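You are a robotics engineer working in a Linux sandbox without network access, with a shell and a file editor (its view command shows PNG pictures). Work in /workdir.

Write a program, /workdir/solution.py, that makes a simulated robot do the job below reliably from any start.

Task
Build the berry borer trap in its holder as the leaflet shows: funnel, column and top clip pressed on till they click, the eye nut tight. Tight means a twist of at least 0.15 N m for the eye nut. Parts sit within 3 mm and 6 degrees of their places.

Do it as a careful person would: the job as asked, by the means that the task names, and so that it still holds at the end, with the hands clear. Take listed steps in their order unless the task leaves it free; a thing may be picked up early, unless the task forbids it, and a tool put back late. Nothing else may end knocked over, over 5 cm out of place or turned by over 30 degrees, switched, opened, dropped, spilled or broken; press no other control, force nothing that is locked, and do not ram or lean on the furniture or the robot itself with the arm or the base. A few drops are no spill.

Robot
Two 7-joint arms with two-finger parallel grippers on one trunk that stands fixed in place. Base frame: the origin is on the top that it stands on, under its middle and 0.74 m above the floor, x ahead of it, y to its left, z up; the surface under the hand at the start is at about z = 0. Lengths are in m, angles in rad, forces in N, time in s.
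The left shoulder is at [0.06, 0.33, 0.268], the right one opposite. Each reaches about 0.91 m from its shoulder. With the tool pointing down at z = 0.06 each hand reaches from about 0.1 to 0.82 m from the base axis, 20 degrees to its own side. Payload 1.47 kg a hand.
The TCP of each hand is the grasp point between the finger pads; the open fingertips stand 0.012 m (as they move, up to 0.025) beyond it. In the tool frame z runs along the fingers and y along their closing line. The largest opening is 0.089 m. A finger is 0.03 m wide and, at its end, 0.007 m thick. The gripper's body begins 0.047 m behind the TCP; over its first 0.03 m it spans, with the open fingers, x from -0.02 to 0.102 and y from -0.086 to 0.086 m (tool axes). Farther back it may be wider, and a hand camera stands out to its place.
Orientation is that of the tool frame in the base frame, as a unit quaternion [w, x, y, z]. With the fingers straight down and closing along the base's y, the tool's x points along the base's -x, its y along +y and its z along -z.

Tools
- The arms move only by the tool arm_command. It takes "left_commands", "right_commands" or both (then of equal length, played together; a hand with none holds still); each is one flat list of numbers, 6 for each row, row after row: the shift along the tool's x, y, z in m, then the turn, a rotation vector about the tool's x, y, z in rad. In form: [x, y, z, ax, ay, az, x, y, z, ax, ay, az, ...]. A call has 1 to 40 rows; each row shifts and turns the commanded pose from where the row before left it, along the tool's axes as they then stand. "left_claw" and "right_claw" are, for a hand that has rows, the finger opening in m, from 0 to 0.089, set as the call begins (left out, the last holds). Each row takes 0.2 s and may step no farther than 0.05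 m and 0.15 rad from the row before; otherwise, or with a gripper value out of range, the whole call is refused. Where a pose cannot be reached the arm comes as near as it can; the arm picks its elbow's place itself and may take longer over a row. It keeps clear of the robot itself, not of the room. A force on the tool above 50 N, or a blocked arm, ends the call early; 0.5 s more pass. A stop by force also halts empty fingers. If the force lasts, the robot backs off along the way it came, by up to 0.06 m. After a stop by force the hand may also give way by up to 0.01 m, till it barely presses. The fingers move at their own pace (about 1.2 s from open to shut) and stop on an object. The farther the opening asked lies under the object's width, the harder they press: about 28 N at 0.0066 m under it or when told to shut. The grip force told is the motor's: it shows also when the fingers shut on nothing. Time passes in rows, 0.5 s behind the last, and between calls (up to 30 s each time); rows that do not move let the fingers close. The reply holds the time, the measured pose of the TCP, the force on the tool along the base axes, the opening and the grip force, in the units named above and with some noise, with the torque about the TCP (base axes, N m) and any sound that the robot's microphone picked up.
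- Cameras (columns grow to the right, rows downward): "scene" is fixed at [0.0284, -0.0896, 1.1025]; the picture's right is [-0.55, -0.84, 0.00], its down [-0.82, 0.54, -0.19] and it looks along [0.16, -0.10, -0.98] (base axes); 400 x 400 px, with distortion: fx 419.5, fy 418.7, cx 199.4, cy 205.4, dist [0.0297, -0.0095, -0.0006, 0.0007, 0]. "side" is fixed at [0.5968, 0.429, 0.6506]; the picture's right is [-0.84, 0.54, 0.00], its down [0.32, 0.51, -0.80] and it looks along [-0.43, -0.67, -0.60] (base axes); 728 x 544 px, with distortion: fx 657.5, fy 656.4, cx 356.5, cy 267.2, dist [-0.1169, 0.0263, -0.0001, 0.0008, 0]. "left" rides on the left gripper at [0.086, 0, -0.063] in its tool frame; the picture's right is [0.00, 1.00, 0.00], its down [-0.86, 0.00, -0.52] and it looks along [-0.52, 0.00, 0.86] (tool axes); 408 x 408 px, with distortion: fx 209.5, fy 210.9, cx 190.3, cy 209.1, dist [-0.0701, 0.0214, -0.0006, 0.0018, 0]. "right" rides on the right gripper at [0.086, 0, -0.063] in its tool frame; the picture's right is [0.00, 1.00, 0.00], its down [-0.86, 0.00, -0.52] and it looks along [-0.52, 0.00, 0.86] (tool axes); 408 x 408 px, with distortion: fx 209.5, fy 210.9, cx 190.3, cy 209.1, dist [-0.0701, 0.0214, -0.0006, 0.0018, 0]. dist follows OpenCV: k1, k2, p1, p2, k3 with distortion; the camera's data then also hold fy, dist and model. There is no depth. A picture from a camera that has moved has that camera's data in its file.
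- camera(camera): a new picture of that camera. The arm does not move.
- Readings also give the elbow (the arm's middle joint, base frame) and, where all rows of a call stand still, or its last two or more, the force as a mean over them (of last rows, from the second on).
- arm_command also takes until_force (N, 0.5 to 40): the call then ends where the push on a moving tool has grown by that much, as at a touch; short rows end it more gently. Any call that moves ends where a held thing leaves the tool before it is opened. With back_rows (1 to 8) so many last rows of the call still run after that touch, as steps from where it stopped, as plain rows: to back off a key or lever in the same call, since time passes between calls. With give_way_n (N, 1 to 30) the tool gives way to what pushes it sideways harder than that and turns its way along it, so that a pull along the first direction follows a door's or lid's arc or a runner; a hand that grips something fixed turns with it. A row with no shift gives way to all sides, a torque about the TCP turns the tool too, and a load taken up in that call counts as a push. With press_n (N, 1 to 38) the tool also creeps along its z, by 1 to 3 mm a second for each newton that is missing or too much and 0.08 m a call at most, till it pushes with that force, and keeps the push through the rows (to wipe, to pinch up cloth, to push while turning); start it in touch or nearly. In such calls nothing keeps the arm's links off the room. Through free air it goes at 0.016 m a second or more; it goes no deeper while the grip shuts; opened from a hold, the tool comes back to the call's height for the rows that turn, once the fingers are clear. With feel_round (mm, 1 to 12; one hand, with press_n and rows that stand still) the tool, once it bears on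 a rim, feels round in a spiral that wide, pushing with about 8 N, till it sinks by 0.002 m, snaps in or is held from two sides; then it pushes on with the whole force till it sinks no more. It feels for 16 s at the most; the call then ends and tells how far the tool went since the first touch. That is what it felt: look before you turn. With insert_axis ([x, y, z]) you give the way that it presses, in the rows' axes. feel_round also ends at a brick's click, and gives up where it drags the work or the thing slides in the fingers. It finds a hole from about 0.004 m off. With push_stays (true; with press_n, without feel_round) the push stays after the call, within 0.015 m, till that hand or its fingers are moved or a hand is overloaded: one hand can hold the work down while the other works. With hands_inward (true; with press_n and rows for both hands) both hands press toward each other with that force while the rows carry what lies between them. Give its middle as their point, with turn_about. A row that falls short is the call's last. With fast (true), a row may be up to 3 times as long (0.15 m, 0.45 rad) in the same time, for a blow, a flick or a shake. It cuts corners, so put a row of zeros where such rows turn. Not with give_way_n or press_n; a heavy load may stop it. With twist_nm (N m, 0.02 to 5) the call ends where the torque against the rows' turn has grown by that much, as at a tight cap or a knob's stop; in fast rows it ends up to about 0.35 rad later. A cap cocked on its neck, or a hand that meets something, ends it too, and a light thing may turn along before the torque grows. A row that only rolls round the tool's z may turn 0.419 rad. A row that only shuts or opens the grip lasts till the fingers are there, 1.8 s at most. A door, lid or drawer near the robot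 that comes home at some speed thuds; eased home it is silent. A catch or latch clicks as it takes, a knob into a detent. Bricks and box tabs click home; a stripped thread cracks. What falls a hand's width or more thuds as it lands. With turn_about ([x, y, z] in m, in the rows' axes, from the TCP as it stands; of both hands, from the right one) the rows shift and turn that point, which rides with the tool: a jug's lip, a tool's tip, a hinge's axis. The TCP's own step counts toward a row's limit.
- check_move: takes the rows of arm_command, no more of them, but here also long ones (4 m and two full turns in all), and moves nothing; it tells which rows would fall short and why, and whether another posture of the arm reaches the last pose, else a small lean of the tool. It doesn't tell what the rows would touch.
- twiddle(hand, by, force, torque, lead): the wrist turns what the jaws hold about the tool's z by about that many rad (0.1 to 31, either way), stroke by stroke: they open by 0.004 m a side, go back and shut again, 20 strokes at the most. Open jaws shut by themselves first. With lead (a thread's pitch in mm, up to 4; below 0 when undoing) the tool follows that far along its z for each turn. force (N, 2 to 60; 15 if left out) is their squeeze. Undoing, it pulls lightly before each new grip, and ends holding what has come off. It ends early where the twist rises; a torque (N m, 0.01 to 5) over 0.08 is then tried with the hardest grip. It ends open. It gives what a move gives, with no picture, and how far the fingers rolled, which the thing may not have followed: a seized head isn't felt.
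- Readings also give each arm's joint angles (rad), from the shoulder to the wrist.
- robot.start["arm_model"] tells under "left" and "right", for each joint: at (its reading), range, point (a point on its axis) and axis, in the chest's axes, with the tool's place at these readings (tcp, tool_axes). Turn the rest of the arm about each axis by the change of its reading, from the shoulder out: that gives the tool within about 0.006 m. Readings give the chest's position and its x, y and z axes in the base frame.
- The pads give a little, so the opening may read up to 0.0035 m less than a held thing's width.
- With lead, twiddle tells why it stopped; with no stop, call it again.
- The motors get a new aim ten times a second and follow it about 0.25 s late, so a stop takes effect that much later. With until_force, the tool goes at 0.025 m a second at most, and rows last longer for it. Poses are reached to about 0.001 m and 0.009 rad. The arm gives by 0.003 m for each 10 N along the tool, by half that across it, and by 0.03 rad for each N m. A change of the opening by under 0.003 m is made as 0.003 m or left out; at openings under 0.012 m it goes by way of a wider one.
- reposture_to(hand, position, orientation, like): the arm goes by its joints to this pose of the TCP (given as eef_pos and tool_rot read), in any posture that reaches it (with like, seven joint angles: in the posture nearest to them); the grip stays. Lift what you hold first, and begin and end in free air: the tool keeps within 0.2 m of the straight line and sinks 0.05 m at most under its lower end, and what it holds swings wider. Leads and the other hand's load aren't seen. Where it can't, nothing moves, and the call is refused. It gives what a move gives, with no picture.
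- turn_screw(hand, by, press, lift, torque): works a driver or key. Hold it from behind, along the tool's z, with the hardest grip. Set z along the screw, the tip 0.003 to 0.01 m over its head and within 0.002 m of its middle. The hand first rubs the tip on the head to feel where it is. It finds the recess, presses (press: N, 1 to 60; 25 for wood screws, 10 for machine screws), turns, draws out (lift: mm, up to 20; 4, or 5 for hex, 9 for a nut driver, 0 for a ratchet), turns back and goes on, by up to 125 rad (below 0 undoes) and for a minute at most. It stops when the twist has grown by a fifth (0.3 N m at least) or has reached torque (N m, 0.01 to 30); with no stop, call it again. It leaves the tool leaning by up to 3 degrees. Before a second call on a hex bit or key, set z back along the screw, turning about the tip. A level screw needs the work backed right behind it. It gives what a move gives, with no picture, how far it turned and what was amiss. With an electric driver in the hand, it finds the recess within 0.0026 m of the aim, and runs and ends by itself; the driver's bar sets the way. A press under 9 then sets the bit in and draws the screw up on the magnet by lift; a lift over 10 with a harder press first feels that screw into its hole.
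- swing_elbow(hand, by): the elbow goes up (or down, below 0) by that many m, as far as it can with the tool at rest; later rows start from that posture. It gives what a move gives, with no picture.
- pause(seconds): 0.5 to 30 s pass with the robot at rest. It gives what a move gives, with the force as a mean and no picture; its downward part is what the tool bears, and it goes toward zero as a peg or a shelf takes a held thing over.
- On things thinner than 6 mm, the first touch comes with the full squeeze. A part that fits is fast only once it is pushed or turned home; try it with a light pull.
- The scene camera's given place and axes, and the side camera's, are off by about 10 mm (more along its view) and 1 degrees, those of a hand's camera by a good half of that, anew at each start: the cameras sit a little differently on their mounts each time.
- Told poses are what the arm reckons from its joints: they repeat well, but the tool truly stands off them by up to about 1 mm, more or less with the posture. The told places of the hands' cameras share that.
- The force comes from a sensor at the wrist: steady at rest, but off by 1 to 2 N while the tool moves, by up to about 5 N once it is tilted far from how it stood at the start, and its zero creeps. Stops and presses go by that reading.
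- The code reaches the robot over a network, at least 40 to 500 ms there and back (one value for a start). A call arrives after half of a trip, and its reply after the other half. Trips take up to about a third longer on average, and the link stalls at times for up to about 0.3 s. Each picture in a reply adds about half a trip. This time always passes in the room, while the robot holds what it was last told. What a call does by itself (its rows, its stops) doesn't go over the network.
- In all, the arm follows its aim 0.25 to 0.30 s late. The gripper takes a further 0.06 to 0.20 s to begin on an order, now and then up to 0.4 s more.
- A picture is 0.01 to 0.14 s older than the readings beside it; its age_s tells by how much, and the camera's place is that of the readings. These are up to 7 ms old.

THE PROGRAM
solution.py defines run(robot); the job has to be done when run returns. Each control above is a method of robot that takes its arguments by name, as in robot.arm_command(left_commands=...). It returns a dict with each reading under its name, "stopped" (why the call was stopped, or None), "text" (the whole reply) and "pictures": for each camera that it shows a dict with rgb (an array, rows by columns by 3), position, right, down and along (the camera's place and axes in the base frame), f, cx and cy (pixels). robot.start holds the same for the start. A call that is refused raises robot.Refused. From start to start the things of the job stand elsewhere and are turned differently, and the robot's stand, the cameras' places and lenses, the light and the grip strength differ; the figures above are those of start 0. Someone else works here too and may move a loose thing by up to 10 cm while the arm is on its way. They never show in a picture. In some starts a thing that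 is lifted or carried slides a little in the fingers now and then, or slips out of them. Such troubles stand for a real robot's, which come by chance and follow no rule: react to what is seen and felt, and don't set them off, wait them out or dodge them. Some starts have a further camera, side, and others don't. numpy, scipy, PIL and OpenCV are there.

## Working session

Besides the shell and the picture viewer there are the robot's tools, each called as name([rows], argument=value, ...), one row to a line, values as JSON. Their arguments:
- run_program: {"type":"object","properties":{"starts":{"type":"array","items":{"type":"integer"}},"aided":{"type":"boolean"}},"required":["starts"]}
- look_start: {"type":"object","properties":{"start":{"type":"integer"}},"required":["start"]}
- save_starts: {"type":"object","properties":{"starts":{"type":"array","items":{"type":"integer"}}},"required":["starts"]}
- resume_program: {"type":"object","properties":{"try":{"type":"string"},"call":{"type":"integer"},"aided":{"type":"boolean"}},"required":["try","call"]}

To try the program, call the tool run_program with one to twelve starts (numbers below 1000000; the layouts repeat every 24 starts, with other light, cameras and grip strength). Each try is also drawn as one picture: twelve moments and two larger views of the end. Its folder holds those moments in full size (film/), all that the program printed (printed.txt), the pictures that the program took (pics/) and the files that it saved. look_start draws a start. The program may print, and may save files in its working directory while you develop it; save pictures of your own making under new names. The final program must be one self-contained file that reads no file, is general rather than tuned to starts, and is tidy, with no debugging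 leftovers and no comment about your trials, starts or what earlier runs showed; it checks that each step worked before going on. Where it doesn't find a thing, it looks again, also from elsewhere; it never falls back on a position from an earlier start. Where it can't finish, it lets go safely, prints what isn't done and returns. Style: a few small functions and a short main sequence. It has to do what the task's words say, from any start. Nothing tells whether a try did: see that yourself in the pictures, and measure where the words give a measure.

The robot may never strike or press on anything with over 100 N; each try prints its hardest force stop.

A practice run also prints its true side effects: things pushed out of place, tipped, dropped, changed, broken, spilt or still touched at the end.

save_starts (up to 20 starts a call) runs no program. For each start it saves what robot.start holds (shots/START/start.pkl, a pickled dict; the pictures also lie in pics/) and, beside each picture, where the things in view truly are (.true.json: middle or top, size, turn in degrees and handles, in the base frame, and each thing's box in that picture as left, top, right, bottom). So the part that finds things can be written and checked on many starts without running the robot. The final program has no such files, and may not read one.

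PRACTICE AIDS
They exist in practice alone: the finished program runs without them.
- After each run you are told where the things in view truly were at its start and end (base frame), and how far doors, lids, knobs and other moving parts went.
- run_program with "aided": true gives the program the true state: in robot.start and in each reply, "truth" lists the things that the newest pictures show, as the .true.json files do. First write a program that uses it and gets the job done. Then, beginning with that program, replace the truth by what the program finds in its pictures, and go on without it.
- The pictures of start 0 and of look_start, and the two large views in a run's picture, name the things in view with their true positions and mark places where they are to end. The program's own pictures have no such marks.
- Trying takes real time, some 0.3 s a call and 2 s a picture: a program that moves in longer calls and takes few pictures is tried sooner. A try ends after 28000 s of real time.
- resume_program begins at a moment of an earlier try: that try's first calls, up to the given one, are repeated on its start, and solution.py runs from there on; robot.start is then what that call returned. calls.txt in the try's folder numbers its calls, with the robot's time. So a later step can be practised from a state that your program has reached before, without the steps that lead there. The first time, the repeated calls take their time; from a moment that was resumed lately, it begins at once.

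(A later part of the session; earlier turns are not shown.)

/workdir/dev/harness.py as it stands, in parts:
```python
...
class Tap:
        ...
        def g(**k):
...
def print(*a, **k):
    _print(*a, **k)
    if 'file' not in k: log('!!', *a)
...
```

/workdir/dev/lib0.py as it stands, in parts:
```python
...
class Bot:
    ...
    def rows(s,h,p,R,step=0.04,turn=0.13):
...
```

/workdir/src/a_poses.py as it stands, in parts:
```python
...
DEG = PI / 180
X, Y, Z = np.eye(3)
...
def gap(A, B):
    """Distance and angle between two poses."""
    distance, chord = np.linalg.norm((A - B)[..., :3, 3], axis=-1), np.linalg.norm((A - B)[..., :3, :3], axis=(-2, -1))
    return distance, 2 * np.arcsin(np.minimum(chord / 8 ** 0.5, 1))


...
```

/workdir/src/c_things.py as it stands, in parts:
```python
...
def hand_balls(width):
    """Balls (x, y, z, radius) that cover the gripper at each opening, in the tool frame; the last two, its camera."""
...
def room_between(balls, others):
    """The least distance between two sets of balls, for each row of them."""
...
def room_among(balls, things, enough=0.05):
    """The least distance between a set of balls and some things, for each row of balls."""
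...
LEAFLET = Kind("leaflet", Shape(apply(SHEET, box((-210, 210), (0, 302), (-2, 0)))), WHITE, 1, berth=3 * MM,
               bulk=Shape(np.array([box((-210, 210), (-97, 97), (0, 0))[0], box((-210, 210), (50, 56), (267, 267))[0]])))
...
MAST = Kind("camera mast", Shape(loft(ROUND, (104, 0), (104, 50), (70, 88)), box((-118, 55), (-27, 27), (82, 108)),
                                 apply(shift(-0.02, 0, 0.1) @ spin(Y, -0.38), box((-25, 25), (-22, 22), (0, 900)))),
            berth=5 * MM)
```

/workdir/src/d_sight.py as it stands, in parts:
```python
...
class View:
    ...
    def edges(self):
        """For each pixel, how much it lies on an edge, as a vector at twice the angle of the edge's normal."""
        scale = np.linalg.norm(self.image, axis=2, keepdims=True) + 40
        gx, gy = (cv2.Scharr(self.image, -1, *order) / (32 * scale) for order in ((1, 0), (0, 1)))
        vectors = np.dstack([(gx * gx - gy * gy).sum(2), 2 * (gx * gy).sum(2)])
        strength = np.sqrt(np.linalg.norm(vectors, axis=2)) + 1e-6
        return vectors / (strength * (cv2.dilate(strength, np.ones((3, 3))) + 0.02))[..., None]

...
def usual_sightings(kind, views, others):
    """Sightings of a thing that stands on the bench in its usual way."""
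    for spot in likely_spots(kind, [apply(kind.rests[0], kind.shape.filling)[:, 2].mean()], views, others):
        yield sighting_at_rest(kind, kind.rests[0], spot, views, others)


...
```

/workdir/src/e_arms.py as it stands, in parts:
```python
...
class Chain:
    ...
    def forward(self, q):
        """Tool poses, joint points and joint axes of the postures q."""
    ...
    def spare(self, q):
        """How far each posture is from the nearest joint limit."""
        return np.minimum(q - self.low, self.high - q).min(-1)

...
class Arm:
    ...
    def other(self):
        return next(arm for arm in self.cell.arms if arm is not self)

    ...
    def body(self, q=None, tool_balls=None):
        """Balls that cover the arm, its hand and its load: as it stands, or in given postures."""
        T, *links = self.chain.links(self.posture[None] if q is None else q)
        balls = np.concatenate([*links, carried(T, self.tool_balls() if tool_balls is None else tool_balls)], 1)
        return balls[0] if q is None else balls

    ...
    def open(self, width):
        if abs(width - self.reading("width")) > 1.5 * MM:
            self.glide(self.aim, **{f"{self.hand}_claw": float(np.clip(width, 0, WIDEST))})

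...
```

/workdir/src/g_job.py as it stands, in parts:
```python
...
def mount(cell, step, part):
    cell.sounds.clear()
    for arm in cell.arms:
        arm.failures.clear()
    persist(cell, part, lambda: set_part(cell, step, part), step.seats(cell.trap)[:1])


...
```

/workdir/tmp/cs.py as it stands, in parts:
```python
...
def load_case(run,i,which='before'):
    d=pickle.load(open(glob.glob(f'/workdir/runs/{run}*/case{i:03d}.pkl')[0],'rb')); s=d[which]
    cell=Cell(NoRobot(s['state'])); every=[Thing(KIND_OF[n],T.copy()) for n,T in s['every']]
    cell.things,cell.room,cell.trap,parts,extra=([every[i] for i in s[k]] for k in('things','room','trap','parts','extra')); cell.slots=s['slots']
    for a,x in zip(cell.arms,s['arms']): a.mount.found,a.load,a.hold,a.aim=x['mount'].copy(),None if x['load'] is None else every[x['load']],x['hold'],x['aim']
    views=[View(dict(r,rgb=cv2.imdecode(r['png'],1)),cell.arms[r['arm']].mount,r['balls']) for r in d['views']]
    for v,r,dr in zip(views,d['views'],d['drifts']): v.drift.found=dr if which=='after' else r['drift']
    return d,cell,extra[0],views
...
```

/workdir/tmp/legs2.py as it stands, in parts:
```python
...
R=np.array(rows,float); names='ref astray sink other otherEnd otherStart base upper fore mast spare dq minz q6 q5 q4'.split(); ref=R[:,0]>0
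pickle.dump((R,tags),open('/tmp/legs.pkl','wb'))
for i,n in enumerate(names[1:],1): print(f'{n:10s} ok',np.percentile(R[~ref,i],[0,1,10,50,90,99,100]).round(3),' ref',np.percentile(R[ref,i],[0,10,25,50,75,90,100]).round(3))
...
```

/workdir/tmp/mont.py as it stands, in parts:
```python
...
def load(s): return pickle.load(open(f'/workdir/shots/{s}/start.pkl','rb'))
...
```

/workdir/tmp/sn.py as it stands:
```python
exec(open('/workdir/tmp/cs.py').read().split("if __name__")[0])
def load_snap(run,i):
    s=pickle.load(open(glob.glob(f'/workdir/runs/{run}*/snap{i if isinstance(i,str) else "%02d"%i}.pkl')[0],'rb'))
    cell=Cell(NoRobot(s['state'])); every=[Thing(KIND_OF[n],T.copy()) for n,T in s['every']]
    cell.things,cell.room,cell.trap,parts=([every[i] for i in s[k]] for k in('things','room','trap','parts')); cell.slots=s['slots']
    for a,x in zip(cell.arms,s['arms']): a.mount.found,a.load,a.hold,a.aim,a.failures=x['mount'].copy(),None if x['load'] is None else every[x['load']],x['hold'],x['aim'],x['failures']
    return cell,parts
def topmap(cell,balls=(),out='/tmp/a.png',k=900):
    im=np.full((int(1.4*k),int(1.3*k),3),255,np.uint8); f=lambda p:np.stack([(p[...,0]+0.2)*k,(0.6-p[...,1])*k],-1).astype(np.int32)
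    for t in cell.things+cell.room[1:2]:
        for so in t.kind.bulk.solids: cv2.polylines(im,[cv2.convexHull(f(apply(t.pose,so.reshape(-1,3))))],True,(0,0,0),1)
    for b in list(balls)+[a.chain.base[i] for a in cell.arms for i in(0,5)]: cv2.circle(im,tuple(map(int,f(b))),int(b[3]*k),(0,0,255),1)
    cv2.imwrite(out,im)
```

```bash
cd /workdir && export OMP_NUM_THREADS=1 OPENBLAS_NUM_THREADS=1; ls tmp | grep -i "ref\|leg"; cat > tmp/alt.py <<'E'
exec(open('/workdir/tmp/sn.py').read())
n=0
for f in sorted(glob.glob('/workdir/runs/*/legs.txt')):
    legs=[json.loads(l) for l in open(f)]
    for i,d in enumerate(legs):
        if 'got' not in d: continue
        n+=1; a,b,g=map(np.array,(d[d['hand']],d['like'],d['got']))
        e=g-b; e2=e.copy(); e2[0]=e[0]+e[2]; e2[2]=e[2]*0.4; e2[4]=e[4]*0.5; e2[6]*=0.5
        if np.abs(e2).max()>0.15:
            s=(g-a)@(b-a)/((b-a)@(b-a)); off=np.abs(a+s*(b-a)-g).max()
            if off>0.3: print(f.split('/')[-2],i,d['hand'][0],a.round(1),b.round(1),g.round(1),d['w'],'refused before' if 'refused' in legs[i-1] else '')
print(n)
E
python3 tmp/alt.py | sed 's/  */ /g'
```

```text
legs2.py
legs3.py
022_start5 44 r [ 0.9 0.1 0.1 2.2 -0.5 1.8 2.7] [ 0.8 -1.6 0.1 2.7 0.2 1.3 1.4] [ 1.8 -1. 0.1 2.3 2.5 -1.3 -0.8] [0.0891, 0.0491] 
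026_start0 107 l [ 0.6 -0.1 0.1 2.3 1.5 1.1 -0.7] [ 1.1 0. -0.2 2.4 0.4 1.4 0.1] [0.7 0. 0.2 2.4 0.4 1.4 0.1] [0.0883, 0.0429] 
026_start5 84 l [-0.6 -0.1 0.7 2. 0.7 2.2 -0. ] [ 0.1 -0.9 0.2 2.3 1.3 0.7 1.1] [ 0.1 -0.5 -0.1 1.9 -1.9 -0.9 -2.1] [0.0888, 0.0027] refused before
026_start6 130 r [ 0.2 0. 0.1 2.2 0.7 1.2 -1.1] [ 0.9 0. -0. 2.1 0.5 1.4 -1.5] [ 0.6 0. 0.4 2.1 0.5 1.4 -1.5] [0.0632, 0.0628] 
026_start6 132 r [ 0.6 -0. 0.4 2. 0.5 1.5 -1.4] [-0.6 -0. 0. 2.1 -0. 1.2 -0.6] [-0.3 -0. -0.4 2.1 -0.1 1.2 -0.6] [0.0632, 0.0628] 
026_start8 158 r [ 0.7 -0.6 0. 2.4 0. 1.4 0.4] [ 1.5 -1.3 0.6 2.1 0.1 1.7 -0.7] [ 0.5 0.6 3. 2. -0.7 2.3 0.6] [0.0888, 0.0436] 
029_start104 32 l [ 0.8 -0.6 0.2 1.7 -2.2 -0.9 0.4] [ 1.3 -0.1 -0.1 1.6 -1.5 -0.2 -0.6] [ 0.8 -0.1 0.3 1.4 -2.1 -0.2 -0. ] [0.0127, 0.0887] refused before
029_start106 86 r [-0.2 -0.8 -0.6 2.2 -0.4 1.6 -1.1] [ 0.2 -1.3 0.2 1.9 -0.3 1.9 -1.3] [ 1.2 -1. 0.4 1.8 -0.7 2.4 -0.6] [0.0028, 0.0886] 
029_start106 87 r [ 1.2 -1. 0.4 1.8 -0.7 2.4 -0.6] [ 1. -1.3 0.6 2. -0.5 1.7 -1.8] [ 2.3 -0.5 0.4 1.9 -1.1 2.5 -1.1] [0.0028, 0.0886] 
029_start112 441 l [ 1.1 0. 0. 2.8 -0.2 -0.9 -1.3] [ 0.7 -0.9 -0.2 2.8 -0.1 -0.2 -1.1] [ 0.8 -0.9 -0. 2.7 0.9 -0.2 -1.9] [0.0888, 0.0296] 
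029_start5 78 l [-0.1 -0.6 0. 2.2 0. 1.5 1.6] [ 0.9 -0.2 -0. 2.6 0. -0.8 -1.5] [ 2.6 -0.9 -1.1 2.5 0.7 -1.1 -2.8] [0.0888, 0.0157] 
031_start117 55 r [ 0.2 0.8 -0. 1.2 0. 1.1 0.6] [-0. 0.6 0.1 1.5 1.5 1.4 -1.6] [ 0.3 0.4 -0. 1.8 0.5 0.5 -0.3] [0.0889, 0.0361] 
031_start118 101 r [-0.5 -0.9 0. 2.6 0.7 1.8 1.1] [ 1.1 -1.3 -0.1 2.4 -0.4 1.7 -2.4] [ 0.6 -1.3 -0. 2.4 -0.2 1.6 -2.8] [0.016, 0.0888] 
031_start120 775 l [ 0.9 0.7 -1. 0.4 -0.5 1.3 -2.6] [ 0.4 0.9 -0.8 0.2 0. 2.2 -2.9] [ 0.6 0.6 -0.6 0.6 -0.3 2. -2.7] [0.0029, 0.0169] refused before
031_start126 71 r [-0.7 -0.6 -0. 2.2 -0. 1.5 -1.5] [-0.5 -1.1 -0.2 1.8 -0.4 1.3 -2.5] [-1.4 -0.4 -0.4 1. -2.5 -1.6 0. ] [0.0028, 0.0887] 
031_start128 101 l [ 1.1 -0.6 -0. 2.8 2.7 0.3 2.1] [-0.2 -0.9 0.5 1.9 0.5 1.6 2.4] [ 0.2 -0.8 0.4 1.9 0.2 1.5 2.7] [0.0883, 0.0288] 
031_start128 114 l [ 0.3 -1. 0.1 2.5 0.1 1.7 -1.4] [ 0.5 -1.3 0.6 2.5 -1.5 0.3 -0.1] [ 1. -1.1 0.5 2.5 -1.7 0.8 -0.2] [0.0883, 0.022] 
034_start136 57 l [ 1.2 -0.1 0. 2.4 -0.6 0.4 1. ] [ 0.9 0.7 0. 1.9 -0.2 -1. -0.7] [ 1.9 0.3 -0.7 2.1 -0.7 0.4 1.2] [0.036, 0.0889] refused before
6722
```

```bash
cd /workdir && cat tmp/legs3.py; cat runs/*/legs.txt | python3 -c "
import sys,json,collections
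print(collections.Counter(json.loads(l).get('refused','ok')[:150] for l in sys.stdin))"; python3 -c "
import pickle;s=pickle.load(open('/workdir/shots/0/start.pkl','rb'));print(s['arm_model']['left']['range']); print(s['arm_model'].keys())"
```

```text
exec(open('/workdir/tmp/sn.py').read())
# group refusals by start posture; print the nearest pair of balls
def seg(a,b,c,d):
    return cdist(np.linspace(a,b,12),np.linspace(c,d,12)).min()
rows=[]
for f in sorted(glob.glob('/workdir/runs/02[69]*/legs.txt')+glob.glob('/workdir/runs/030*/legs.txt')):
    run=f.split('/')[3]; cell,_=load_snap(run,0); last=None
    L=[json.loads(l) for l in open(f)]
    for key,g in itertools.groupby(L,key=lambda d:(d['hand'],tuple(d['left']),tuple(d['right']))):
        g=list(g); n=sum('refused' in d for d in g)
        if n>=4:
            d=g[0]; arm=cell.arms[d['hand']=='right']; a=np.array(d[d['hand']]); o=np.array(d[arm.other.hand])
            A=arm.body(a[None],hand_balls(0.089))[0]; B=arm.other.body(o[None],hand_balls(0.089))[0]
            D=cdist(A[:,:3],B[:,:3])-A[:,3:]-B[:,3]; i,j=np.unravel_index(D.argmin(),D.shape)
            print(run[-8:],n,'then ok' if 'refused' not in g[-1] else 'gave up',d['hand'][0],'room',round(D.min(),3),i,j,'q',a.round(1),'->',np.round(d['like'],1), 'ok->',np.round(g[-1]['like'],1))
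Counter({'ok': 6722, 'it found no way there; nothing moved': 1223})
[[-3.05433, 3.05433], [-2.02458, 2.05949], [-3.05433, 3.05433], [-0.05236, 3.15905], [-3.05433, 3.05433], [-1.65806, 3.10669], [-3.05433, 3.05433]]
dict_keys(['left', 'right'])
```

```bash
cd /workdir && export OMP_NUM_THREADS=1 OPENBLAS_NUM_THREADS=1; cat > tmp/legs4.py <<'E'
exec(open('/workdir/tmp/sn.py').read())
cell,_=load_snap('034_start136',0)
data=[]; seen=set()
for f in sorted(glob.glob('/workdir/runs/*/legs.txt')):
    for i,l in enumerate(open(f)):
        d=json.loads(l); h=d['hand']; a,b,o=map(np.array,(d[h],d['like'],d['left' if h=='right' else 'right']))
        key=(h,tuple(a.round(1)),tuple(b.round(1)))
        if key in seen: continue
        seen.add(key); lab=1
        if 'got' in d:
            g=np.array(d['got']); e=g-b; e[0]+=e[2]; e[2]*=0.3; e[4]*=0.5; e[6]*=0.5; lab=0
            if np.abs(e).max()>0.15:
                s=(g-a)@(b-a)/((b-a)@(b-a))
                if np.abs(a+s*(b-a)-g).max()>0.3: lab=2
        data.append(dict(run=f.split('/')[-2],i=i,h=h,a=a,b=b,o=o,lab=lab,w=d['w'],dt=d.get('dt',0)))
pickle.dump(data,open('/tmp/legs.pkl','wb'))
mast=np.array([[-0.02,0,0.1]])+np.linspace(0,0.9,40)[:,None]*[np.sin(-0.38),0,np.cos(0.38)]
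def parts(arm,q):
    T,p,ax=arm.chain.forward(q); L=lambda u,v,n=6:np.linspace(u,v,n).swapaxes(0,1)
    P=lambda *v:T[:,:3,:3]@np.array(v)+T[:,:3,3]
    return dict(base=L(p[:,1]*[1,1,0],p[:,1]),up=L(p[:,1],p[:,3]),elbow=p[:,3:4],fore=L(p[:,3],p[:,5]),wrist=L(p[:,5],P(0,0,-0.16),4),hand=L(P(0,0,-0.16),P(0,0,0)),cam=L(P(.05,0,-.09),P(.091,0,-.07),2))
F=[]
for d in data:
    arm=cell.arms[d['h']=='right']; q=np.linspace(d['a'],d['b'],24); A=parts(arm,q); B=parts(arm.other,d['o'][None]); f={}
    dist=lambda u,v:np.linalg.norm(u[:,:,None]-v[:,None],axis=-1).min((1,2))
    for k in('up','fore','wrist','hand','cam'):
        f[k+'-mast']=dist(A[k],mast[None]); f[k+'-foot']=dist(A[k],np.array([[[0,0,0],[0,0,.05],[0,0,.1]]])); f[k+'-z']=A[k][...,2].min(1); f[k+'-x']=A[k][...,0].min(1)
        for j in B: f[k+'-o'+j]=dist(A[k],B[j])
    for k in('wrist','hand','cam'):
        for j in('base','up')+(('fore',) if k!='wrist' else ()): f[k+'-'+j]=dist(A[k],A[j])
    path=A['hand'][:,-1]; f['astray']=-cdist(path,np.linspace(path[0],path[-1],30)).min(1); f['astray2']=-np.linalg.norm(path-np.linspace(path[0],path[-1],24),axis=1)
    f['sink']=path[:,2]-min(path[0,2],path[-1,2]); f['spare']=arm.chain.spare(q)
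    for j in range(7): f[f'q{j+1}']=q[:,j]; f[f'-q{j+1}']=-q[:,j]; f[f'dq{j+1}']=-abs(q[:,j]-q[0,j])
    F.append(np.array(list(f.values()),np.float32))
pickle.dump((list(f),np.array(F)),open('/tmp/legsF.pkl','wb'))
E
python3 tmp/legs4.py; cat > tmp/legs5.py <<'E'
import pickle,numpy as np,collections
data=pickle.load(open('/tmp/legs.pkl','rb')); names,F=pickle.load(open('/tmp/legsF.pkl','rb')); lab=np.array([d['lab'] for d in data]); X=F.min(2)
# weigh: refusals that share a start or a goal count less
ca=collections.Counter((d['run'],tuple(d['a'].round(1))) for d in data if d['lab']); cb=collections.Counter((d['run'],tuple(d['b'].round(1))) for d in data if d['lab'])
w=np.array([1/max(ca[d['run'],tuple(d['a'].round(1))],cb[d['run'],tuple(d['b'].round(1))])**0.5 if d['lab'] else 0 for d in data])
print(np.bincount(lab),w.sum()); left=np.ones(len(lab),bool)
for it in range(12):
    best=(0,)
    for k,n in enumerate(names):
        o=np.flatnonzero(left); o=o[np.argsort(X[o,k])]; gain=np.cumsum(w[o]-0.5*(lab[o]==0)); j=gain.argmax()
        if gain[j]>best[0]: best=(gain[j],n,X[o[j],k],o[:j+1])
    if best[0]<1: break
    print(best[1],'<',round(float(best[2]),3),np.bincount(lab[best[3]],minlength=3)); left[best[3]]=False
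print('left',np.bincount(lab[left]))
E
python3 tmp/legs5.py
```

```text
[5967 1185   15] 347.10539334627526
up-ohand < 0.185 [ 59 431   0]
dq6 < -1.438 [ 92 156   2]
cam-oup < 0.14 [ 10 304   0]
q4 < 0.305 [ 8 20  1]
cam-base < 0.098 [0 4 0]
cam-oelbow < 0.177 [ 7 19  1]
fore-mast < 0.128 [0 3 0]
hand-z < 0.057 [ 3 15  0]
hand-oup < 0.176 [13 10  0]
wrist-base < 0.142 [0 3 0]
up-ocam < 0.142 [3 5 0]
left [5772  215   11]
```

```bash
cd /workdir && export OMP_NUM_THREADS=1 OPENBLAS_NUM_THREADS=1; cat > tmp/legs6.py <<'E'
import pickle,numpy as np,collections
np.set_printoptions(precision=2,suppress=True,linewidth=170)
data=pickle.load(open('/tmp/legs.pkl','rb')); names,F=pickle.load(open('/tmp/legsF.pkl','rb')); lab=np.array([d['lab'] for d in data]); X=F.min(2); N={n:i for i,n in enumerate(names)}
x=lambda n:X[:,N[n]]
rest=(x('up-ohand')>0.19)&(x('cam-oup')>0.14)&(x('hand-oup')>0.18)
b=np.array([d['b'] for d in data]); a=np.array([d['a'] for d in data])
def tab(name,v,edges,m):
    print(name,' '.join(f"[{lo:g}] {np.bincount(lab[m&(v>=lo)&(v<hi)],minlength=3)}" for lo,hi in zip(edges,edges[1:])).replace('  ',' ').replace('  ',' '))
tab('goal q2',b[:,1],[-3,-1.2,-1,-.9,-.8,-.7,-.5,0,1,3],rest)
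tab('dq6',-x('dq6'),[0,.5,1,1.2,1.4,1.6,1.8,2,2.4,5],rest)
m=rest&(b[:,1]>-0.8)
tab('astray',-x('astray'),[0,.02,.04,.06,.08,.1,.12,.14,.16,.2],m)
tab('astray2',-x('astray2'),[0,.02,.04,.06,.08,.1,.12,.14,.16,.2,1],m)
tab('sink',-x('sink'),[-1,.001,.01,.02,.03,.035,.1],m)
tab('goal q6',b[:,5],[-2,-1.2,-.8,-.4,-.2,0,.2,.4,.8,2,2.4,4],m)
tab('start q6',a[:,5],[-2,-1.2,-.8,-.4,-.2,0,.2,.4,.8,2,2.4,4],m)
for nm,k in(('++',(a[:,5]>0)&(b[:,5]>0)),('+-',(a[:,5]>0)&(b[:,5]<0)),('-+',(a[:,5]<0)&(b[:,5]>0)),('--',(a[:,5]<0)&(b[:,5]<0))): tab(nm+' dq6',-x('dq6'),[0,.5,1,1.4,1.8,2.2,5],m&k)
k=m&(a[:,5]>0)&(b[:,5]<0)
tab('+- goal q4',b[:,3],[0,1,1.5,2,2.2,2.4,2.6,2.8,4],k); tab('+- goal |q5|',abs(b[:,4]),[0,.3,.6,1,1.5,2,2.5,4],k)
E
python3 tmp/legs6.py
```

```text
goal q2 [-3] [22 2 6] [-1.2] [42 10 1] [-1] [98 7 3] [-0.9] [136 14 0] [-0.8] [209 11 0] [-0.7] [1224 51 0] [-0.5] [1954 178 2] [0] [2165 202 3] [1] [15 5 0]
dq6 [0] [4570 143 5] [0.5] [968 92 5] [1] [137 46 0] [1.2] [89 35 3] [1.4] [28 40 1] [1.6] [22 35 0] [1.8] [25 29 0] [2] [20 47 1] [2.4] [ 6 13 0]
astray [0] [3049 61 0] [0.02] [942 83 1] [0.04] [484 67 2] [0.06] [312 62 1] [0.08] [200 54 0] [0.1] [149 48 0] [0.12] [179 29 0] [0.14] [161 27 1] [0.16] [90 16 0]
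astray2 [0] [2906 42 0] [0.02] [956 72 1] [0.04] [509 67 1] [0.06] [328 50 2] [0.08] [241 51 0] [0.1] [142 40 0] [0.12] [184 38 0] [0.14] [168 29 1] [0.16] [123 38 0] [0.2] [10 20 0]
sink [-1] [5146 366 4] [0.001] [257 44 0] [0.01] [82 23 1] [0.02] [43 10 0] [0.03] [20 1 0] [0.035] [19 3 0]
goal q6 [-2] [11 21 0] [-1.2] [89 50 1] [-0.8] [55 57 1] [-0.4] [27 7 0] [-0.2] [15 9 1] [0] [56 14 0] [0.2] [108 18 0] [0.4] [480 50 0] [0.8] [4576 191 1] [2] [144 27 1] [2.4] [6 3 0]
start q6 [-2] [15 30 0] [-1.2] [82 31 1] [-0.8] [56 48 0] [-0.4] [28 38 0] [-0.2] [12 13 0] [0] [58 15 0] [0.2] [103 16 1] [0.4] [461 57 0] [0.8] [4606 159 3] [2] [142 39 0] [2.4] [4 1 0]
++ dq6 [0] [4253 115 1] [0.5] [858 45 1] [1] [168 6 0] [1.4] [15 1 0] [1.8] [1 0 0] [2.2] [0 0 0]
+- dq6 [0] [2 0 0] [0.5] [17 20 0] [1] [20 37 1] [1.4] [14 33 0] [1.8] [21 20 0] [2.2] [ 5 10 1]
-+ dq6 [0] [2 3 0] [0.5] [15 23 0] [1] [22 24 0] [1.4] [19 34 0] [1.8] [12 30 0] [2.2] [ 5 22 0]
-- dq6 [0] [97 14 0] [0.5] [18 2 1] [1] [3 7 0] [1.4] [0 1 0] [1.8] [0 0 0] [2.2] [0 0 0]
+- goal q4 [0] [0 0 0] [1] [0 0 0] [1.5] [ 7 11 1] [2] [ 6 13 0] [2.2] [ 4 22 0] [2.4] [16 45 0] [2.6] [27 24 1] [2.8] [19 5 0]
+- goal |q5| [0] [30 45 2] [0.3] [16 17 0] [0.6] [ 7 10 0] [1] [ 9 13 0] [1.5] [ 7 14 0] [2] [4 7 0] [2.5] [ 6 14 0]
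```

```bash
cd /workdir && export OMP_NUM_THREADS=1 OPENBLAS_NUM_THREADS=1; cat > tmp/legs7.py <<'E'
exec(open('/workdir/tmp/legs6.py').read().split("tab('goal q2'")[0])
XX=np.c_[X,F[:,:,0],F[:,:,-1],-X,-F[:,:,-1]]; NN=names+['start '+n for n in names]+['goal '+n for n in names]+['NOT '+n for n in names]+['NOT goal '+n for n in names]
def stumps(m,n=4,c=1.0):
    left=m.copy(); print('--',np.bincount(lab[m],minlength=3))
    for it in range(n):
        res=[]
        for k,nm in enumerate(NN):
            o=np.flatnonzero(left); o=o[np.argsort(XX[o,k])]; gain=np.cumsum(np.where(lab[o]>0,1,-c)); j=gain.argmax(); res.append((gain[j],nm,XX[o[j],k],o[:j+1]))
        res.sort(key=lambda r:-r[0])
        print(' | '.join(f"{r[1]} < {r[2]:.3f} {np.bincount(lab[r[3]],minlength=3)}" for r in res[:3])); left[res[0][3]]=False
cross=a[:,5]*b[:,5]<0
stumps(rest&cross); stumps(rest&~cross&(b[:,1]<-0.8)); stumps(rest&~cross&(b[:,1]>-0.8),8,0.7)
print('spare',x('spare')[lab==2])
for d in [d for d,k in zip(data,rest&cross) if k and np.abs(d['a']-d['b']).max()<1.0][:40]: print(d['lab'],d['h'][0],d['a'].round(1),d['b'].round(1),round(d['dt'],1))
E
python3 tmp/legs7.py | sed 's/  */ /g'
```

```text
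-- [167 273 2]
NOT wrist-ohand < -0.300 [ 61 255 1] | NOT wrist-ocam < -0.322 [ 65 258 0] | NOT cam-ohand < -0.223 [ 65 258 0]
goal q6 < -1.060 [2 6 0] | NOT goal -q6 < -1.060 [2 6 0] | wrist-ohand < 0.181 [4 7 0]
start fore-ohand < 0.227 [0 3 0] | wrist-ohand < 0.160 [0 2 0] | start wrist-ohand < 0.160 [0 2 0]
NOT hand-z < -0.334 [0 1 1] | NOT up-ocam < -0.731 [1 2 0] | NOT wrist-z < -0.410 [0 1 0]
-- [285 16 10]
NOT goal cam-z < -0.544 [ 3 10 7] | NOT goal hand-z < -0.472 [ 7 10 8] | NOT cam-base < -0.349 [ 5 10 5]
up-ocam < 0.142 [0 5 0] | goal up-ocam < 0.143 [0 5 0] | goal up-ofore < 0.281 [1 5 0]
fore-ofore < 0.188 [0 0 1] | cam-x < -0.234 [0 0 1] | cam-ofore < 0.169 [0 0 1]
cam-x < -0.234 [0 0 1] | cam-ofore < 0.169 [0 0 1] | cam-owrist < 0.103 [0 0 1]
-- [5413 191 3]
cam-oup < 0.140 [ 0 43 0] | goal cam-oup < 0.140 [ 0 43 0] | goal fore-oelbow < 0.229 [ 6 45 0]
q4 < 0.305 [ 8 21 1] | start q4 < 0.429 [16 25 1] | goal q4 < 0.305 [ 5 13 1]
goal wrist-base < 0.170 [ 5 10 0] | goal q6 < -1.061 [15 17 0] | NOT goal -q6 < -1.061 [15 17 0]
goal q6 < -1.163 [ 9 11 0] | NOT goal -q6 < -1.163 [ 9 11 0] | start up-ohand < 0.195 [6 8 0]
start up-ocam < 0.154 [10 11 0] | start up-ohand < 0.195 [6 8 0] | hand-obase < 0.137 [2 5 0]
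hand-obase < 0.137 [2 5 0] | start hand-obase < 0.137 [2 5 0] | goal cam-oelbow < 0.177 [2 4 1]
goal cam-oelbow < 0.177 [2 4 1] | cam-oelbow < 0.160 [1 4 0] | goal -q6 < -2.369 [7 8 0]
NOT goal up-oup < -0.660 [ 3 13 0] | goal -q6 < -2.369 [7 8 0] | NOT goal q6 < -2.369 [7 8 0]
spare [0.35 0.88 0.72 0.75 0.68 0.73 0.37 0.53 1.23 0.53 0.2 0.57 0.31 0.64 0.65]
0 l [1. 0. 0.1 2.4 0.2 0.2 0.6] [ 1.5 -0.1 -0. 2.8 -0.2 -0.5 0.1] 3.0
0 l [ 1.2 -0.1 0.2 2.8 -0.2 -0.5 0.1] [ 0.9 -0. -0. 2.2 -0.6 0.4 -0.1] 3.1
1 l [ 0.4 -0.1 0.1 2.8 -0.9 0.2 0.7] [ 0.1 0.1 -0. 2.6 -1.3 -0.7 -0.2] 0
1 l [ 0.4 -0.1 0.1 2.8 -0.9 0.2 0.7] [ 0.1 -0.1 -0. 2.5 -1.6 -0.7 0.2] 0
1 l [ 0.4 -0.1 0.1 2.8 -0.9 0.2 0.7] [-0. -0.1 -0.1 2.7 -1.7 -0.7 0.2] 0
1 l [ 0.4 -0.1 0.1 2.8 -0.9 0.2 0.7] [ 0.4 0.1 0. 2.3 -1.3 -0.7 0.6] 0
1 l [ 0.4 -0.1 0.1 2.8 -0.9 0.2 0.7] [ 0.4 0.2 0. 2.4 -1. -0.8 0.2] 0
1 l [ 0.4 -0.1 0.1 2.8 -0.9 0.2 0.7] [ 0.1 0.4 -0.1 2.6 -0.6 -0.6 -0. ] 0
1 l [ 0.4 -0.1 0.1 2.8 -0.9 0.2 0.7] [-0.2 -0.3 0.1 2.5 -1.6 -0.5 0.5] 0
0 l [ 0.4 -0.1 0.1 2.8 -0.9 0.2 0.7] [ 0.4 -0.4 -0.2 2.4 -1.2 -0.8 0.1] 3.9
0 l [ 1. -0.1 0.1 2.8 -0.2 -0.7 -1.3] [ 0.5 -0.2 0.2 2.2 -0.2 0.2 -1.1] 1.9
0 l [ 1. -1.1 0.5 2.9 2.5 -0.2 -2.4] [ 0.5 -0.9 0.1 2.8 2.1 0.4 -2.2] 1.8
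1 l [ 1.2 -0.5 -0.2 2.3 -2.2 -0.3 0.1] [ 1.2 -0.3 -0.1 1.8 -1.3 0.4 0.3] 0
1 l [ 1.2 -0.5 -0.2 2.3 -2.2 -0.3 0.1] [ 1. -0.4 0. 2. -1.4 0.2 0.8] 0
1 l [ 1.2 -0.5 -0.2 2.3 -2.2 -0.3 0.1] [ 1.2 -0. -0.1 1.6 -1.5 0.2 0.7] 0
1 l [ 1.2 -0.5 -0.2 2.3 -2.2 -0.3 0.1] [ 1.1 -0.3 0. 1.7 -1.6 0.2 0.7] 0
1 l [ 1.2 -0.5 -0.2 2.3 -2.2 -0.3 0.1] [ 1.1 -0.4 -0.1 2.4 -1.4 0.3 0.7] 0
1 l [ 1.2 -0.5 -0.2 2.3 -2.2 -0.3 0.1] [ 1.3 -0.2 0.1 1.6 -1.4 0.4 0.7] 0
1 l [ 1.2 -0.5 -0.2 2.3 -2.2 -0.3 0.1] [ 0.8 -0.5 0.2 1.9 -1.4 0.4 0.6] 0
1 l [ 0.8 -0.1 0.3 1.4 -2.1 -0.2 -0. ] [ 1.3 -0.1 0.1 1.6 -1.3 0.4 0.9] 0
0 l [ 1.2 -0.1 0.1 2.5 0.6 -0.1 2.6] [1.1 0.1 0.2 1.7 0.2 0.6 2.5] 2.0
0 l [ 0.9 -0.1 0. 2.7 -0.4 -0.7 -1.2] [ 1. -0.4 -0.2 3. -0.5 0.1 -1.4] 3.3
0 r [ 2. -0.4 -0.8 2.7 0.5 -0.4 0.6] [ 1.3 -0.5 -0.7 2.4 0.4 0.3 1.1] 1.7
0 r [ 0. -0.1 -0.1 2.5 0.3 0.2 0.5] [-0. -0.1 -0. 2.8 -0.1 -0.5 0. ] 2.0
0 l [ 0.9 0. -0.1 2.3 0.1 0.2 0.9] [ 1.2 0.1 0. 2.7 0.4 -0.4 0.9] 1.9
0 l [ 1. 0.4 0. 2.2 0.1 -0.2 -1.2] [ 0.2 -0.2 -0. 2. 0.2 0.7 -1.4] 2.8
0 l [-0.5 -0.7 0. 2.2 -1.2 0.3 -1.4] [ 0.1 -0.4 -0. 2.7 -1.7 -0.7 -1.6] 2.8
0 r [ 0.7 0.2 0. 2.1 0.7 0.4 -0.1] [ 1.1 0.1 0. 2.6 0.5 -0.4 -0.3] 1.9
0 r [ 0.7 -0.1 -0.1 2.6 -0.4 -0.3 0.3] [ 1. -0.1 0. 2.2 -0.4 0.4 -0.3] 1.7
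0 l [ 1.1 -0.9 0.3 2.8 2.4 0. 2.7] [ 1.1 -0.7 0. 2.8 2.2 -0.3 2.8] 1.3
0 r [ 0.1 -0.6 0. 2.3 1.6 -0.1 -2.2] [-0.1 -0.6 -0.2 2.3 1.3 0.5 -2. ] 6.6
1 l [ 0.8 -0.1 -0.2 2.3 -0.3 0.3 0.5] [ 0.4 -0. 0. 2.6 -1. -0.4 0.7] 0
0 l [ 1. -0.2 -0.1 2.7 -0. 0. 1.8] [ 0.9 0. -0. 2.8 -0.3 -0.9 1.5] 1.9
1 r [ 0.9 -0. 0. 2. 0.8 0.5 -1.7] [ 1.1 0. -0. 2.2 1.5 -0. -1.7] 0
0 l [ 0.1 -1.4 1.3 2.8 -2.5 -0.1 0.8] [ 0.5 -1.2 0.7 2.7 -2.1 0.4 1.1] 1.8
1 r [-0.6 -0.5 0. 2. -1.8 -0.5 1.6] [ 0.1 -0.4 0.8 1.6 -1.1 0.1 1. ] 0
1 r [-0.5 -0.4 -0.1 2.3 -1.8 -0.5 1.1] [-0.3 -0.3 0.1 2.1 -1.1 0.2 0.9] 0
1 r [-0.5 -0.4 -0.1 2.3 -1.8 -0.5 1.1] [ 0.2 -0.4 0.1 2.2 -1.1 0.5 0.2] 0
1 r [-0.5 -0.4 -0.1 2.3 -1.8 -0.5 1.1] [-0.3 -0.4 0.1 2. -1.2 0. 1. ] 0
0 l [ 1.3 -1. -0.2 2.9 2.3 -0. 2.4] [ 1.3 -1. -0.5 3. 2. 0.1 2.3] 1.9
```

```bash
cd /workdir && export OMP_NUM_THREADS=1 OPENBLAS_NUM_THREADS=1; cat > tmp/legs8.py <<'E'
exec(open('/workdir/tmp/sn.py').read())
import collections
cell,_=load_snap('034_start136',0); data=pickle.load(open('/tmp/legs.pkl','rb'))
ok=lambda q:q[5]>0.2 and q[3]>0.4 and q[1]>-0.85
data=[d for d in data if ok(d['a']) and ok(d['b'])]; print(np.bincount([d['lab'] for d in data]))
nm=['sh','sh','up1','up2','el','f1','f2','f3','w','w1','w2']+['fing']*36+['body']*6+['stalk','cam']
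mast=[t for t in cell.things if t.kind is MAST]; rows=[]
for d in data:
    arm=cell.arms[d['h']=='right']; q=np.linspace(d['a'],d['b'],16); w=d['w'][::-1 if d['h']=='right' else 1]
    A=arm.body(q,hand_balls(w[0])); B=arm.other.body(d['o'][None],hand_balls(w[1]))[0]
    D=(np.linalg.norm(A[:,:,None,:3]-B[:,:3],axis=-1)-A[...,3:]-B[:,3]); D[:,11:,11:]=1; t,i,j=np.unravel_index(D.argmin(),D.shape)
    rows.append((d['lab'],D.min(),t,nm[i],nm[j],room_among(A[:,2:],mast).min(),room_between(A[:,4:],np.vstack([a.chain.base for a in cell.arms])).min(),room_between(A[:,8:],A[:,:4]).min(),room_between(A[:,11:],A[:,4:7]).min(),d))
lab=np.array([r[0] for r in rows])
for k,n in((1,'other'),(5,'mast'),(6,'bases'),(7,'own up'),(8,'own fore')):
    v=np.array([r[k] for r in rows]); e=[-1,0,.01,.02,.03,.04,.049,.07,1]
    print(n,' '.join(f"[{lo:g}] {np.bincount(lab[(v>=lo)&(v<hi)],minlength=2)}" for lo,hi in zip(e,e[1:])))
seen=set()
for r in rows:
    d=r[-1]; ka,kb=(d['run'],tuple(d['a'].round(1))),(d['run'],tuple(d['b'].round(1)))
    if r[0] and ka not in seen and kb not in seen and r[1]>0.035: print(r[0],d['run'][-8:],d['h'][0],np.round([r[1],*r[5:9]],3),r[2:5],d['a'].round(1),d['b'].round(1))
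    if r[0]: seen|={ka,kb}
print(collections.Counter((r[3],r[4],r[0]) for r in rows if r[1]<0.035).most_common(40))
E
python3 tmp/legs8.py | sed 's/  */ /g; s/np.int64//g' | cut -c1-900
```

```text
[5215 769 1]
other [-1] [3 0] [0] [11 1] [0.01] [ 79 259] [0.02] [215 439] [0.03] [222 14] [0.04] [220 3] [0.049] [451 6] [0.07] [4014 47 1]
mast [-1] [0 0] [0] [5 2] [0.01] [30 2] [0.02] [32 6] [0.03] [55 2] [0.04] [40 1] [0.049] [5053 756 1] [0.07] [0 0]
bases [-1] [0 0] [0] [0 5] [0.01] [10 0] [0.02] [17 1] [0.03] [20 4] [0.04] [51 3] [0.049] [158 15] [0.07] [4959 741 1]
own up [-1] [0 0] [0] [7 0] [0.01] [11 0] [0.02] [13 0] [0.03] [47 7] [0.04] [35 1] [0.049] [143 5] [0.07] [4959 756 1]
own fore [-1] [ 7 24] [0] [2 3] [0.01] [8 6] [0.02] [ 5 21] [0.03] [14 24] [0.04] [24 42] [0.049] [133 92] [0.07] [5022 557 1]
1 6_start5 l [0.245 0.05 0.008 0.034 0.119] ((15), 'w2', 'fing') [-0.8 0.1 0.1 2.7 0.8 1.7 -0.2] [-0.6 0.7 0.6 3. 1.5 1.8 -0.9]
1 start106 l [0.071 0.05 0.103 0.271 0.109] ((0), 'w', 'sh') [ 1.3 0.9 -0. 0.9 0.1 1. 2.8] [ 1.5 0.6 -0.2 0.5 0.1 1.7 1. ]
1 start106 l [0.099 0.05 0.149 0.274 0.092] ((15), 'fing', 'sh') [1. 0.9 0.1 0.4 0.1 1.7 2.1] [ 1.3 0.7 -0. 0.8 -0.1 1.9 -0.3]
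1 9_start6 r [0.093 0.05 0.135 0.104 0.115] ((15), 'w2', 'cam') [-0.5 -0. -0. 2.5 1.4 1.9 -2.2] [ 0.6 -0.4 -0. 2.7 0.2 1.1 0.5]
1 start114 l [0.106 0.05 0.102 0.074 0.134] ((0), 'w2', 'cam') [ 0.6 -0. -0. 2.3 -0. 0.8 -1.9] [-0.7 -0.6 -0. 2.9 1. 1.5 1.4]
2 start117 r [0.221 0.05 0.173 0.241 0.151] ((0), 'f1', 'cam') [ 0.2 0.8 -0. 1.2 0. 1.1 0.6] [-0. 0.6 0.1 1.5 1.5 1.4 -1.6]
1 start118 l [0.066 0.011 0.118 0.124 0.167] ((1), 'body', 'w2') [ 0.8 -0.6 -0. 2.5 0.8 0.8 1.9] [ 1.6 -0.2 0. 2.6 -1.6 1.1 0.9]
1 start120 r [0.09 0.05 0.003 0.039 0.112] ((15), 'sh', 'body') [-0.6 -0.1 -0.3 2.5 0.6 1.7 2.1] [-1. -0.2 -0. 2.9 0.8 1.4 2. ]
1 start121 l [0.318 0.05 0.171 0.157 0.172] ((0), 'f1', 'el') [0.7 0.3 0. 2.1 0.1 0.8 1.4] [ 0.3 -0.2 -0. 2.4 1.3 0.7 -2.6]
1 start124 r [0.158 0.05 0.137 0.111 0.107] ((6), 'w1', 'body') [ 1. -0.4 0.1 2.1 -0.1 1.6 2.6] [ 1.3 -0.2 0. 2.7 -1. 1.7 -0.6]
1 start126 l [0.039 0.03 0.079 0.169 0.155] ((15), 'cam', 'up1') [ 1.4 0. 0.1 2.3 -0. 0.8 -0.9] [ 1.4 -0.1 0.1 2.1 0. 1.2 -0.9]
1 start117 r [0.107 0.05 0.149 0.122 0.058] ((11), 'w2', 'fing') [ 1.4 -0.6 -0.9 1.7 -0.4 1.8 -2.6] [ 0.2 -0.3 -0. 2.6 1.9 2.4 -2. ]
1 start127 r [0.093 0.004 0.157 0.149 0.113] ((2), 'fing', 'w') [ 1.6 -0. 0.1 2.2 -0.9 1.8 0.9] [ 1.8 -0.3 0. 2.5 -1.1 1.6 -2.6]
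1 start130 r [0.036 0.023 0.042 0.132 0.165] ((15), 'w', 'cam') [ 1.6 0.2 -0. 2.2 0. 1. 0.1] [ 1.3 -0.2 0. 2.6 -2.1 0.8 -2. ]
1 start131 l [0.036 0.05 0.075 0.177 0.177] ((6), 'body', 'sh') [ 1.2 0.2 0.1 2.3 -0.8 0.3 1.2] [ 1.1 -0. 0.3 2.1 -0.4 0.6 0.8]
1 start137 l [0.042 0.05 0.129 0.183 0.164] ((15), 'w1', 'f1') [ 1.2 0.1 0.1 2.2 -1.6 1. -1.9] [ 1.4 0.1 0. 1.9 -0.6 1. 1.6]
1 start137 l [0.087 0.05 0.159 0.278 0.11 ] ((3), 'w2', 'cam') [ 1.2 1.1 -0. 0.7 0.2 1.2 2.6] [ 1.1 0.7 0. 0.6 -0.1 1.7 1.3]
1 start139 l [0.042 0.029 0.104 0.127 0.176] ((15), 'fing', 'up1') [ 1.2 -0.1 0.3 2.6 -1.8 0.7 -0.8] [ 1.2 -0.2 0.4 2.3 -1.3 0.7 -1.3]
[(('w1', 'f1', 1), 293), (('sh', 'cam', 1), 210), (('sh', 'body', 1), 137), (('f1', 'w1', 0), 48), (('f2', 'w1', 0), 39), (('w1', 'f1', 0), 31), (('sh', 'w2', 1), 23), (('body', 'sh', 0), 22), (('sh', 'cam', 0), 22), (('el', 'w1', 0), 20), (('cam', 'sh', 0), 19), (('body', 'sh', 1), 17), (('sh', 'body', 0), 17), (('w1', 'fing', 0), 13), (('w2', 'sh', 0), 12), (('w1', 'el', 0), 12), (('fing', 'w2', 0), 10), (('w1', 'f2', 0), 10), (('f3', 'w1', 0), 10), (('f1', 'w2', 0), 9), (('f2', 'w', 0), 9), (('body', 'w2', 0), 7), (('w', 'f1', 0), 7), (('f1', 'w', 0), 7), (('sh', 'fing', 1), 7), (('cam', 'w2', 0), 6), (('up2', 'w1', 0), 6), (('f1', 'cam', 0), 6), (('cam', 'f3', 0), 6), (('w1', 'body', 0), 6), (('sh', 'w2', 0), 5), (('fing', 'w1', 0), 5), (('w1', 'up2', 0), 4), (('fing', 'w', 0), 4), (('cam', 'w', 0), 3), (('w', 'sh', 0), 3), (('w1', 'f3', 0), 3), (('w2', 'sh', 1), 3), (('w2', 'f2', 0)
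```

```bash
cd /workdir && export OMP_NUM_THREADS=1 OPENBLAS_NUM_THREADS=1; cat > tmp/leaf.py <<'E'
exec(open('/workdir/tmp/sn.py').read())
import re
for run,i in [('034_start141',1)]+[(f.split('/')[-2],0) for f in sorted(glob.glob('/workdir/runs/03[14]*/case000.pkl'))]:
    d,cell,part,views=load_case(run,i,'before'); views=views[:8]
    true=([t for t in cell.things if t.kind is LEAFLET] or [part])[0]
    for a in cell.arms: a.mount.found=np.zeros(6)
    for v in views: v.drift.found=np.zeros(6)
    t0=time.time()
    print(run,[(round(float(r),2),int(1000*np.linalg.norm(t.middle-true.middle)),int(gap(t.pose,true.pose)[1]/DEG)) for r,t in usual_sightings(LEAFLET,views,cell.things[:1])],round(time.time()-t0,1))
E
python3 tmp/leaf.py; cat >> tmp/legs8.py <<'E'
print()
for r in rows:
    d=r[-1]; arm=cell.arms[d['h']=='right']; T=arm.chain.forward(np.linspace(d['a'],d['b'],24))[0]; p=T[:,:3,3]
    d['s']=cdist(p,np.linspace(p[0],p[-1],30)).min(1).max(),np.linalg.norm(p-np.linspace(p[0],p[-1],24),axis=1).max(),min(p[0,2],p[-1,2])-p[:,2].min()
S=np.array([r[-1]['s'] for r in rows]); m=np.array([r[1]>0.045 and min(r[5:9])>0.025 for r in rows])
for k,e in((0,[0,.06,.1,.12,.13,.14,.15,.16,1]),(1,[0,.06,.1,.12,.14,.16,.18,.2,1]),(2,[-1,.005,.015,.025,.035,1])): print(' '.join(f"[{lo:g}] {np.bincount(lab[m&(S[:,k]>=lo)&(S[:,k]<hi)],minlength=2)}" for lo,hi in zip(e,e[1:])))
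E
python3 tmp/legs8.py | tail -3
```

```text
034_start141 [(0.35, 0, 0), (0.15, 295, 176)] 0.7
031_start117 [(0.5, 7, 0), (0.04, 820, 152), (0.12, 1250, 51), (0.05, 559, 13)] 2.3
031_start118 [(0.58, 3, 0), (0.19, 805, 105), (0.08, 549, 9), (0.22, 889, 105), (0.07, 871, 47)] 2.1
031_start119 [(0.52, 4, 0), (0.08, 589, 173), (0.07, 609, 172), (0.16, 912, 86)] 2.4
031_start120 [(0.44, 0, 0), (0.05, 716, 1), (0.07, 448, 0), (0.04, 831, 112), (0.22, 943, 60)] 2.4
031_start121 [(0.47, 1, 0), (0.1, 894, 99), (0.2, 755, 98), (0.06, 495, 10), (0.08, 996, 141), (0.05, 531, 0)] 2.6
031_start122 [(0.47, 2, 0), (0.07, 764, 171), (0.11, 922, 171), (0.07, 1004, 80), (0.32, 804, 99), (0.05, 781, 113)] 2.4
031_start123 [(0.56, 3, 0), (0.05, 607, 12), (0.05, 580, 24), (0.21, 976, 93)] 2.3
031_start124 [(0.4, 4, 0), (0.16, 837, 55), (0.2, 858, 85), (0.06, 457, 1)] 1.9
031_start125 [(0.42, 11, 1), (0.05, 584, 18), (0.14, 1102, 138), (0.06, 446, 15)] 2.3
031_start126 [(0.48, 2, 0), (0.18, 892, 83), (0.04, 579, 0), (0.2, 755, 79), (0.1, 746, 99)] 1.9
031_start127 [(0.33, 6, 1), (0.21, 827, 96), (0.16, 628, 95), (0.04, 647, 42), (0.02, 850, 81), (0.05, 425, 23)] 2.4
031_start128 [(0.47, 4, 0), (0.07, 603, 34), (0.27, 996, 3), (0.06, 616, 158), (0.1, 571, 35)] 2.5
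034_start129 [(0.48, 5, 0), (0.05, 644, 17), (0.1, 1086, 154), (0.04, 684, 172)] 1.9
034_start130 [(0.44, 1, 0), (0.08, 895, 95), (0.06, 571, 6), (0.19, 772, 96), (0.04, 610, 160)] 2.1
034_start131 [(0.46, 4, 0), (0.24, 1081, 177), (0.05, 605, 41), (0.09, 1082, 121), (0.07, 692, 69), (0.22, 691, 100)] 2.1
034_start133 [(0.39, 4, 1), (0.09, 871, 91), (0.17, 1017, 101), (0.08, 453, 5), (0.1, 706, 164), (0.04, 715, 55)] 2.3
034_start134 [(0.37, 2, 1), (0.04, 706, 178), (0.23, 930, 96), (0.05, 538, 14)] 1.9
034_start135 [(0.46, 5, 0), (0.24, 1035, 13), (0.23, 744, 95), (0.07, 709, 94)] 1.7
034_start136 [(0.58, 9, 0), (0.62, 9, 0), (0.04, 467, 167), (0.29, 1040, 106)] 1.9
034_start137 [(0.52, 2, 0), (0.04, 532, 47), (0.18, 961, 9), (0.07, 767, 69)] 1.6
034_start138 [(0.34, 7, 0), (0.13, 850, 85), (0.07, 526, 172), (0.06, 409, 6), (0.2, 888, 89)] 2.6
034_start139 [(0.36, 7, 1), (0.38, 1000, 1), (0.18, 781, 144), (0.23, 693, 50)] 1.3
034_start140 [(0.42, 2, 0), (0.05, 667, 17), (0.06, 497, 16), (0.08, 602, 6), (0.28, 1124, 98), (0.08, 1010, 165)] 2.8
[0] [3671   35    1] [0.06] [391   1] [0.1] [100   1] [0.12] [77  2] [0.13] [41  1] [0.14] [78  0] [0.15] [53  0] [0.16] [66  0]
[0] [3607   33] [0.06] [433   3   1] [0.1] [95  0] [0.12] [125   1] [0.14] [123   0] [0.16] [88  3] [0.18] [4 0] [0.2] [2 0]
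[-1] [4335   34    1] [0.005] [75  2] [0.015] [41  1] [0.025] [18  2] [0.035] [8 1]
```

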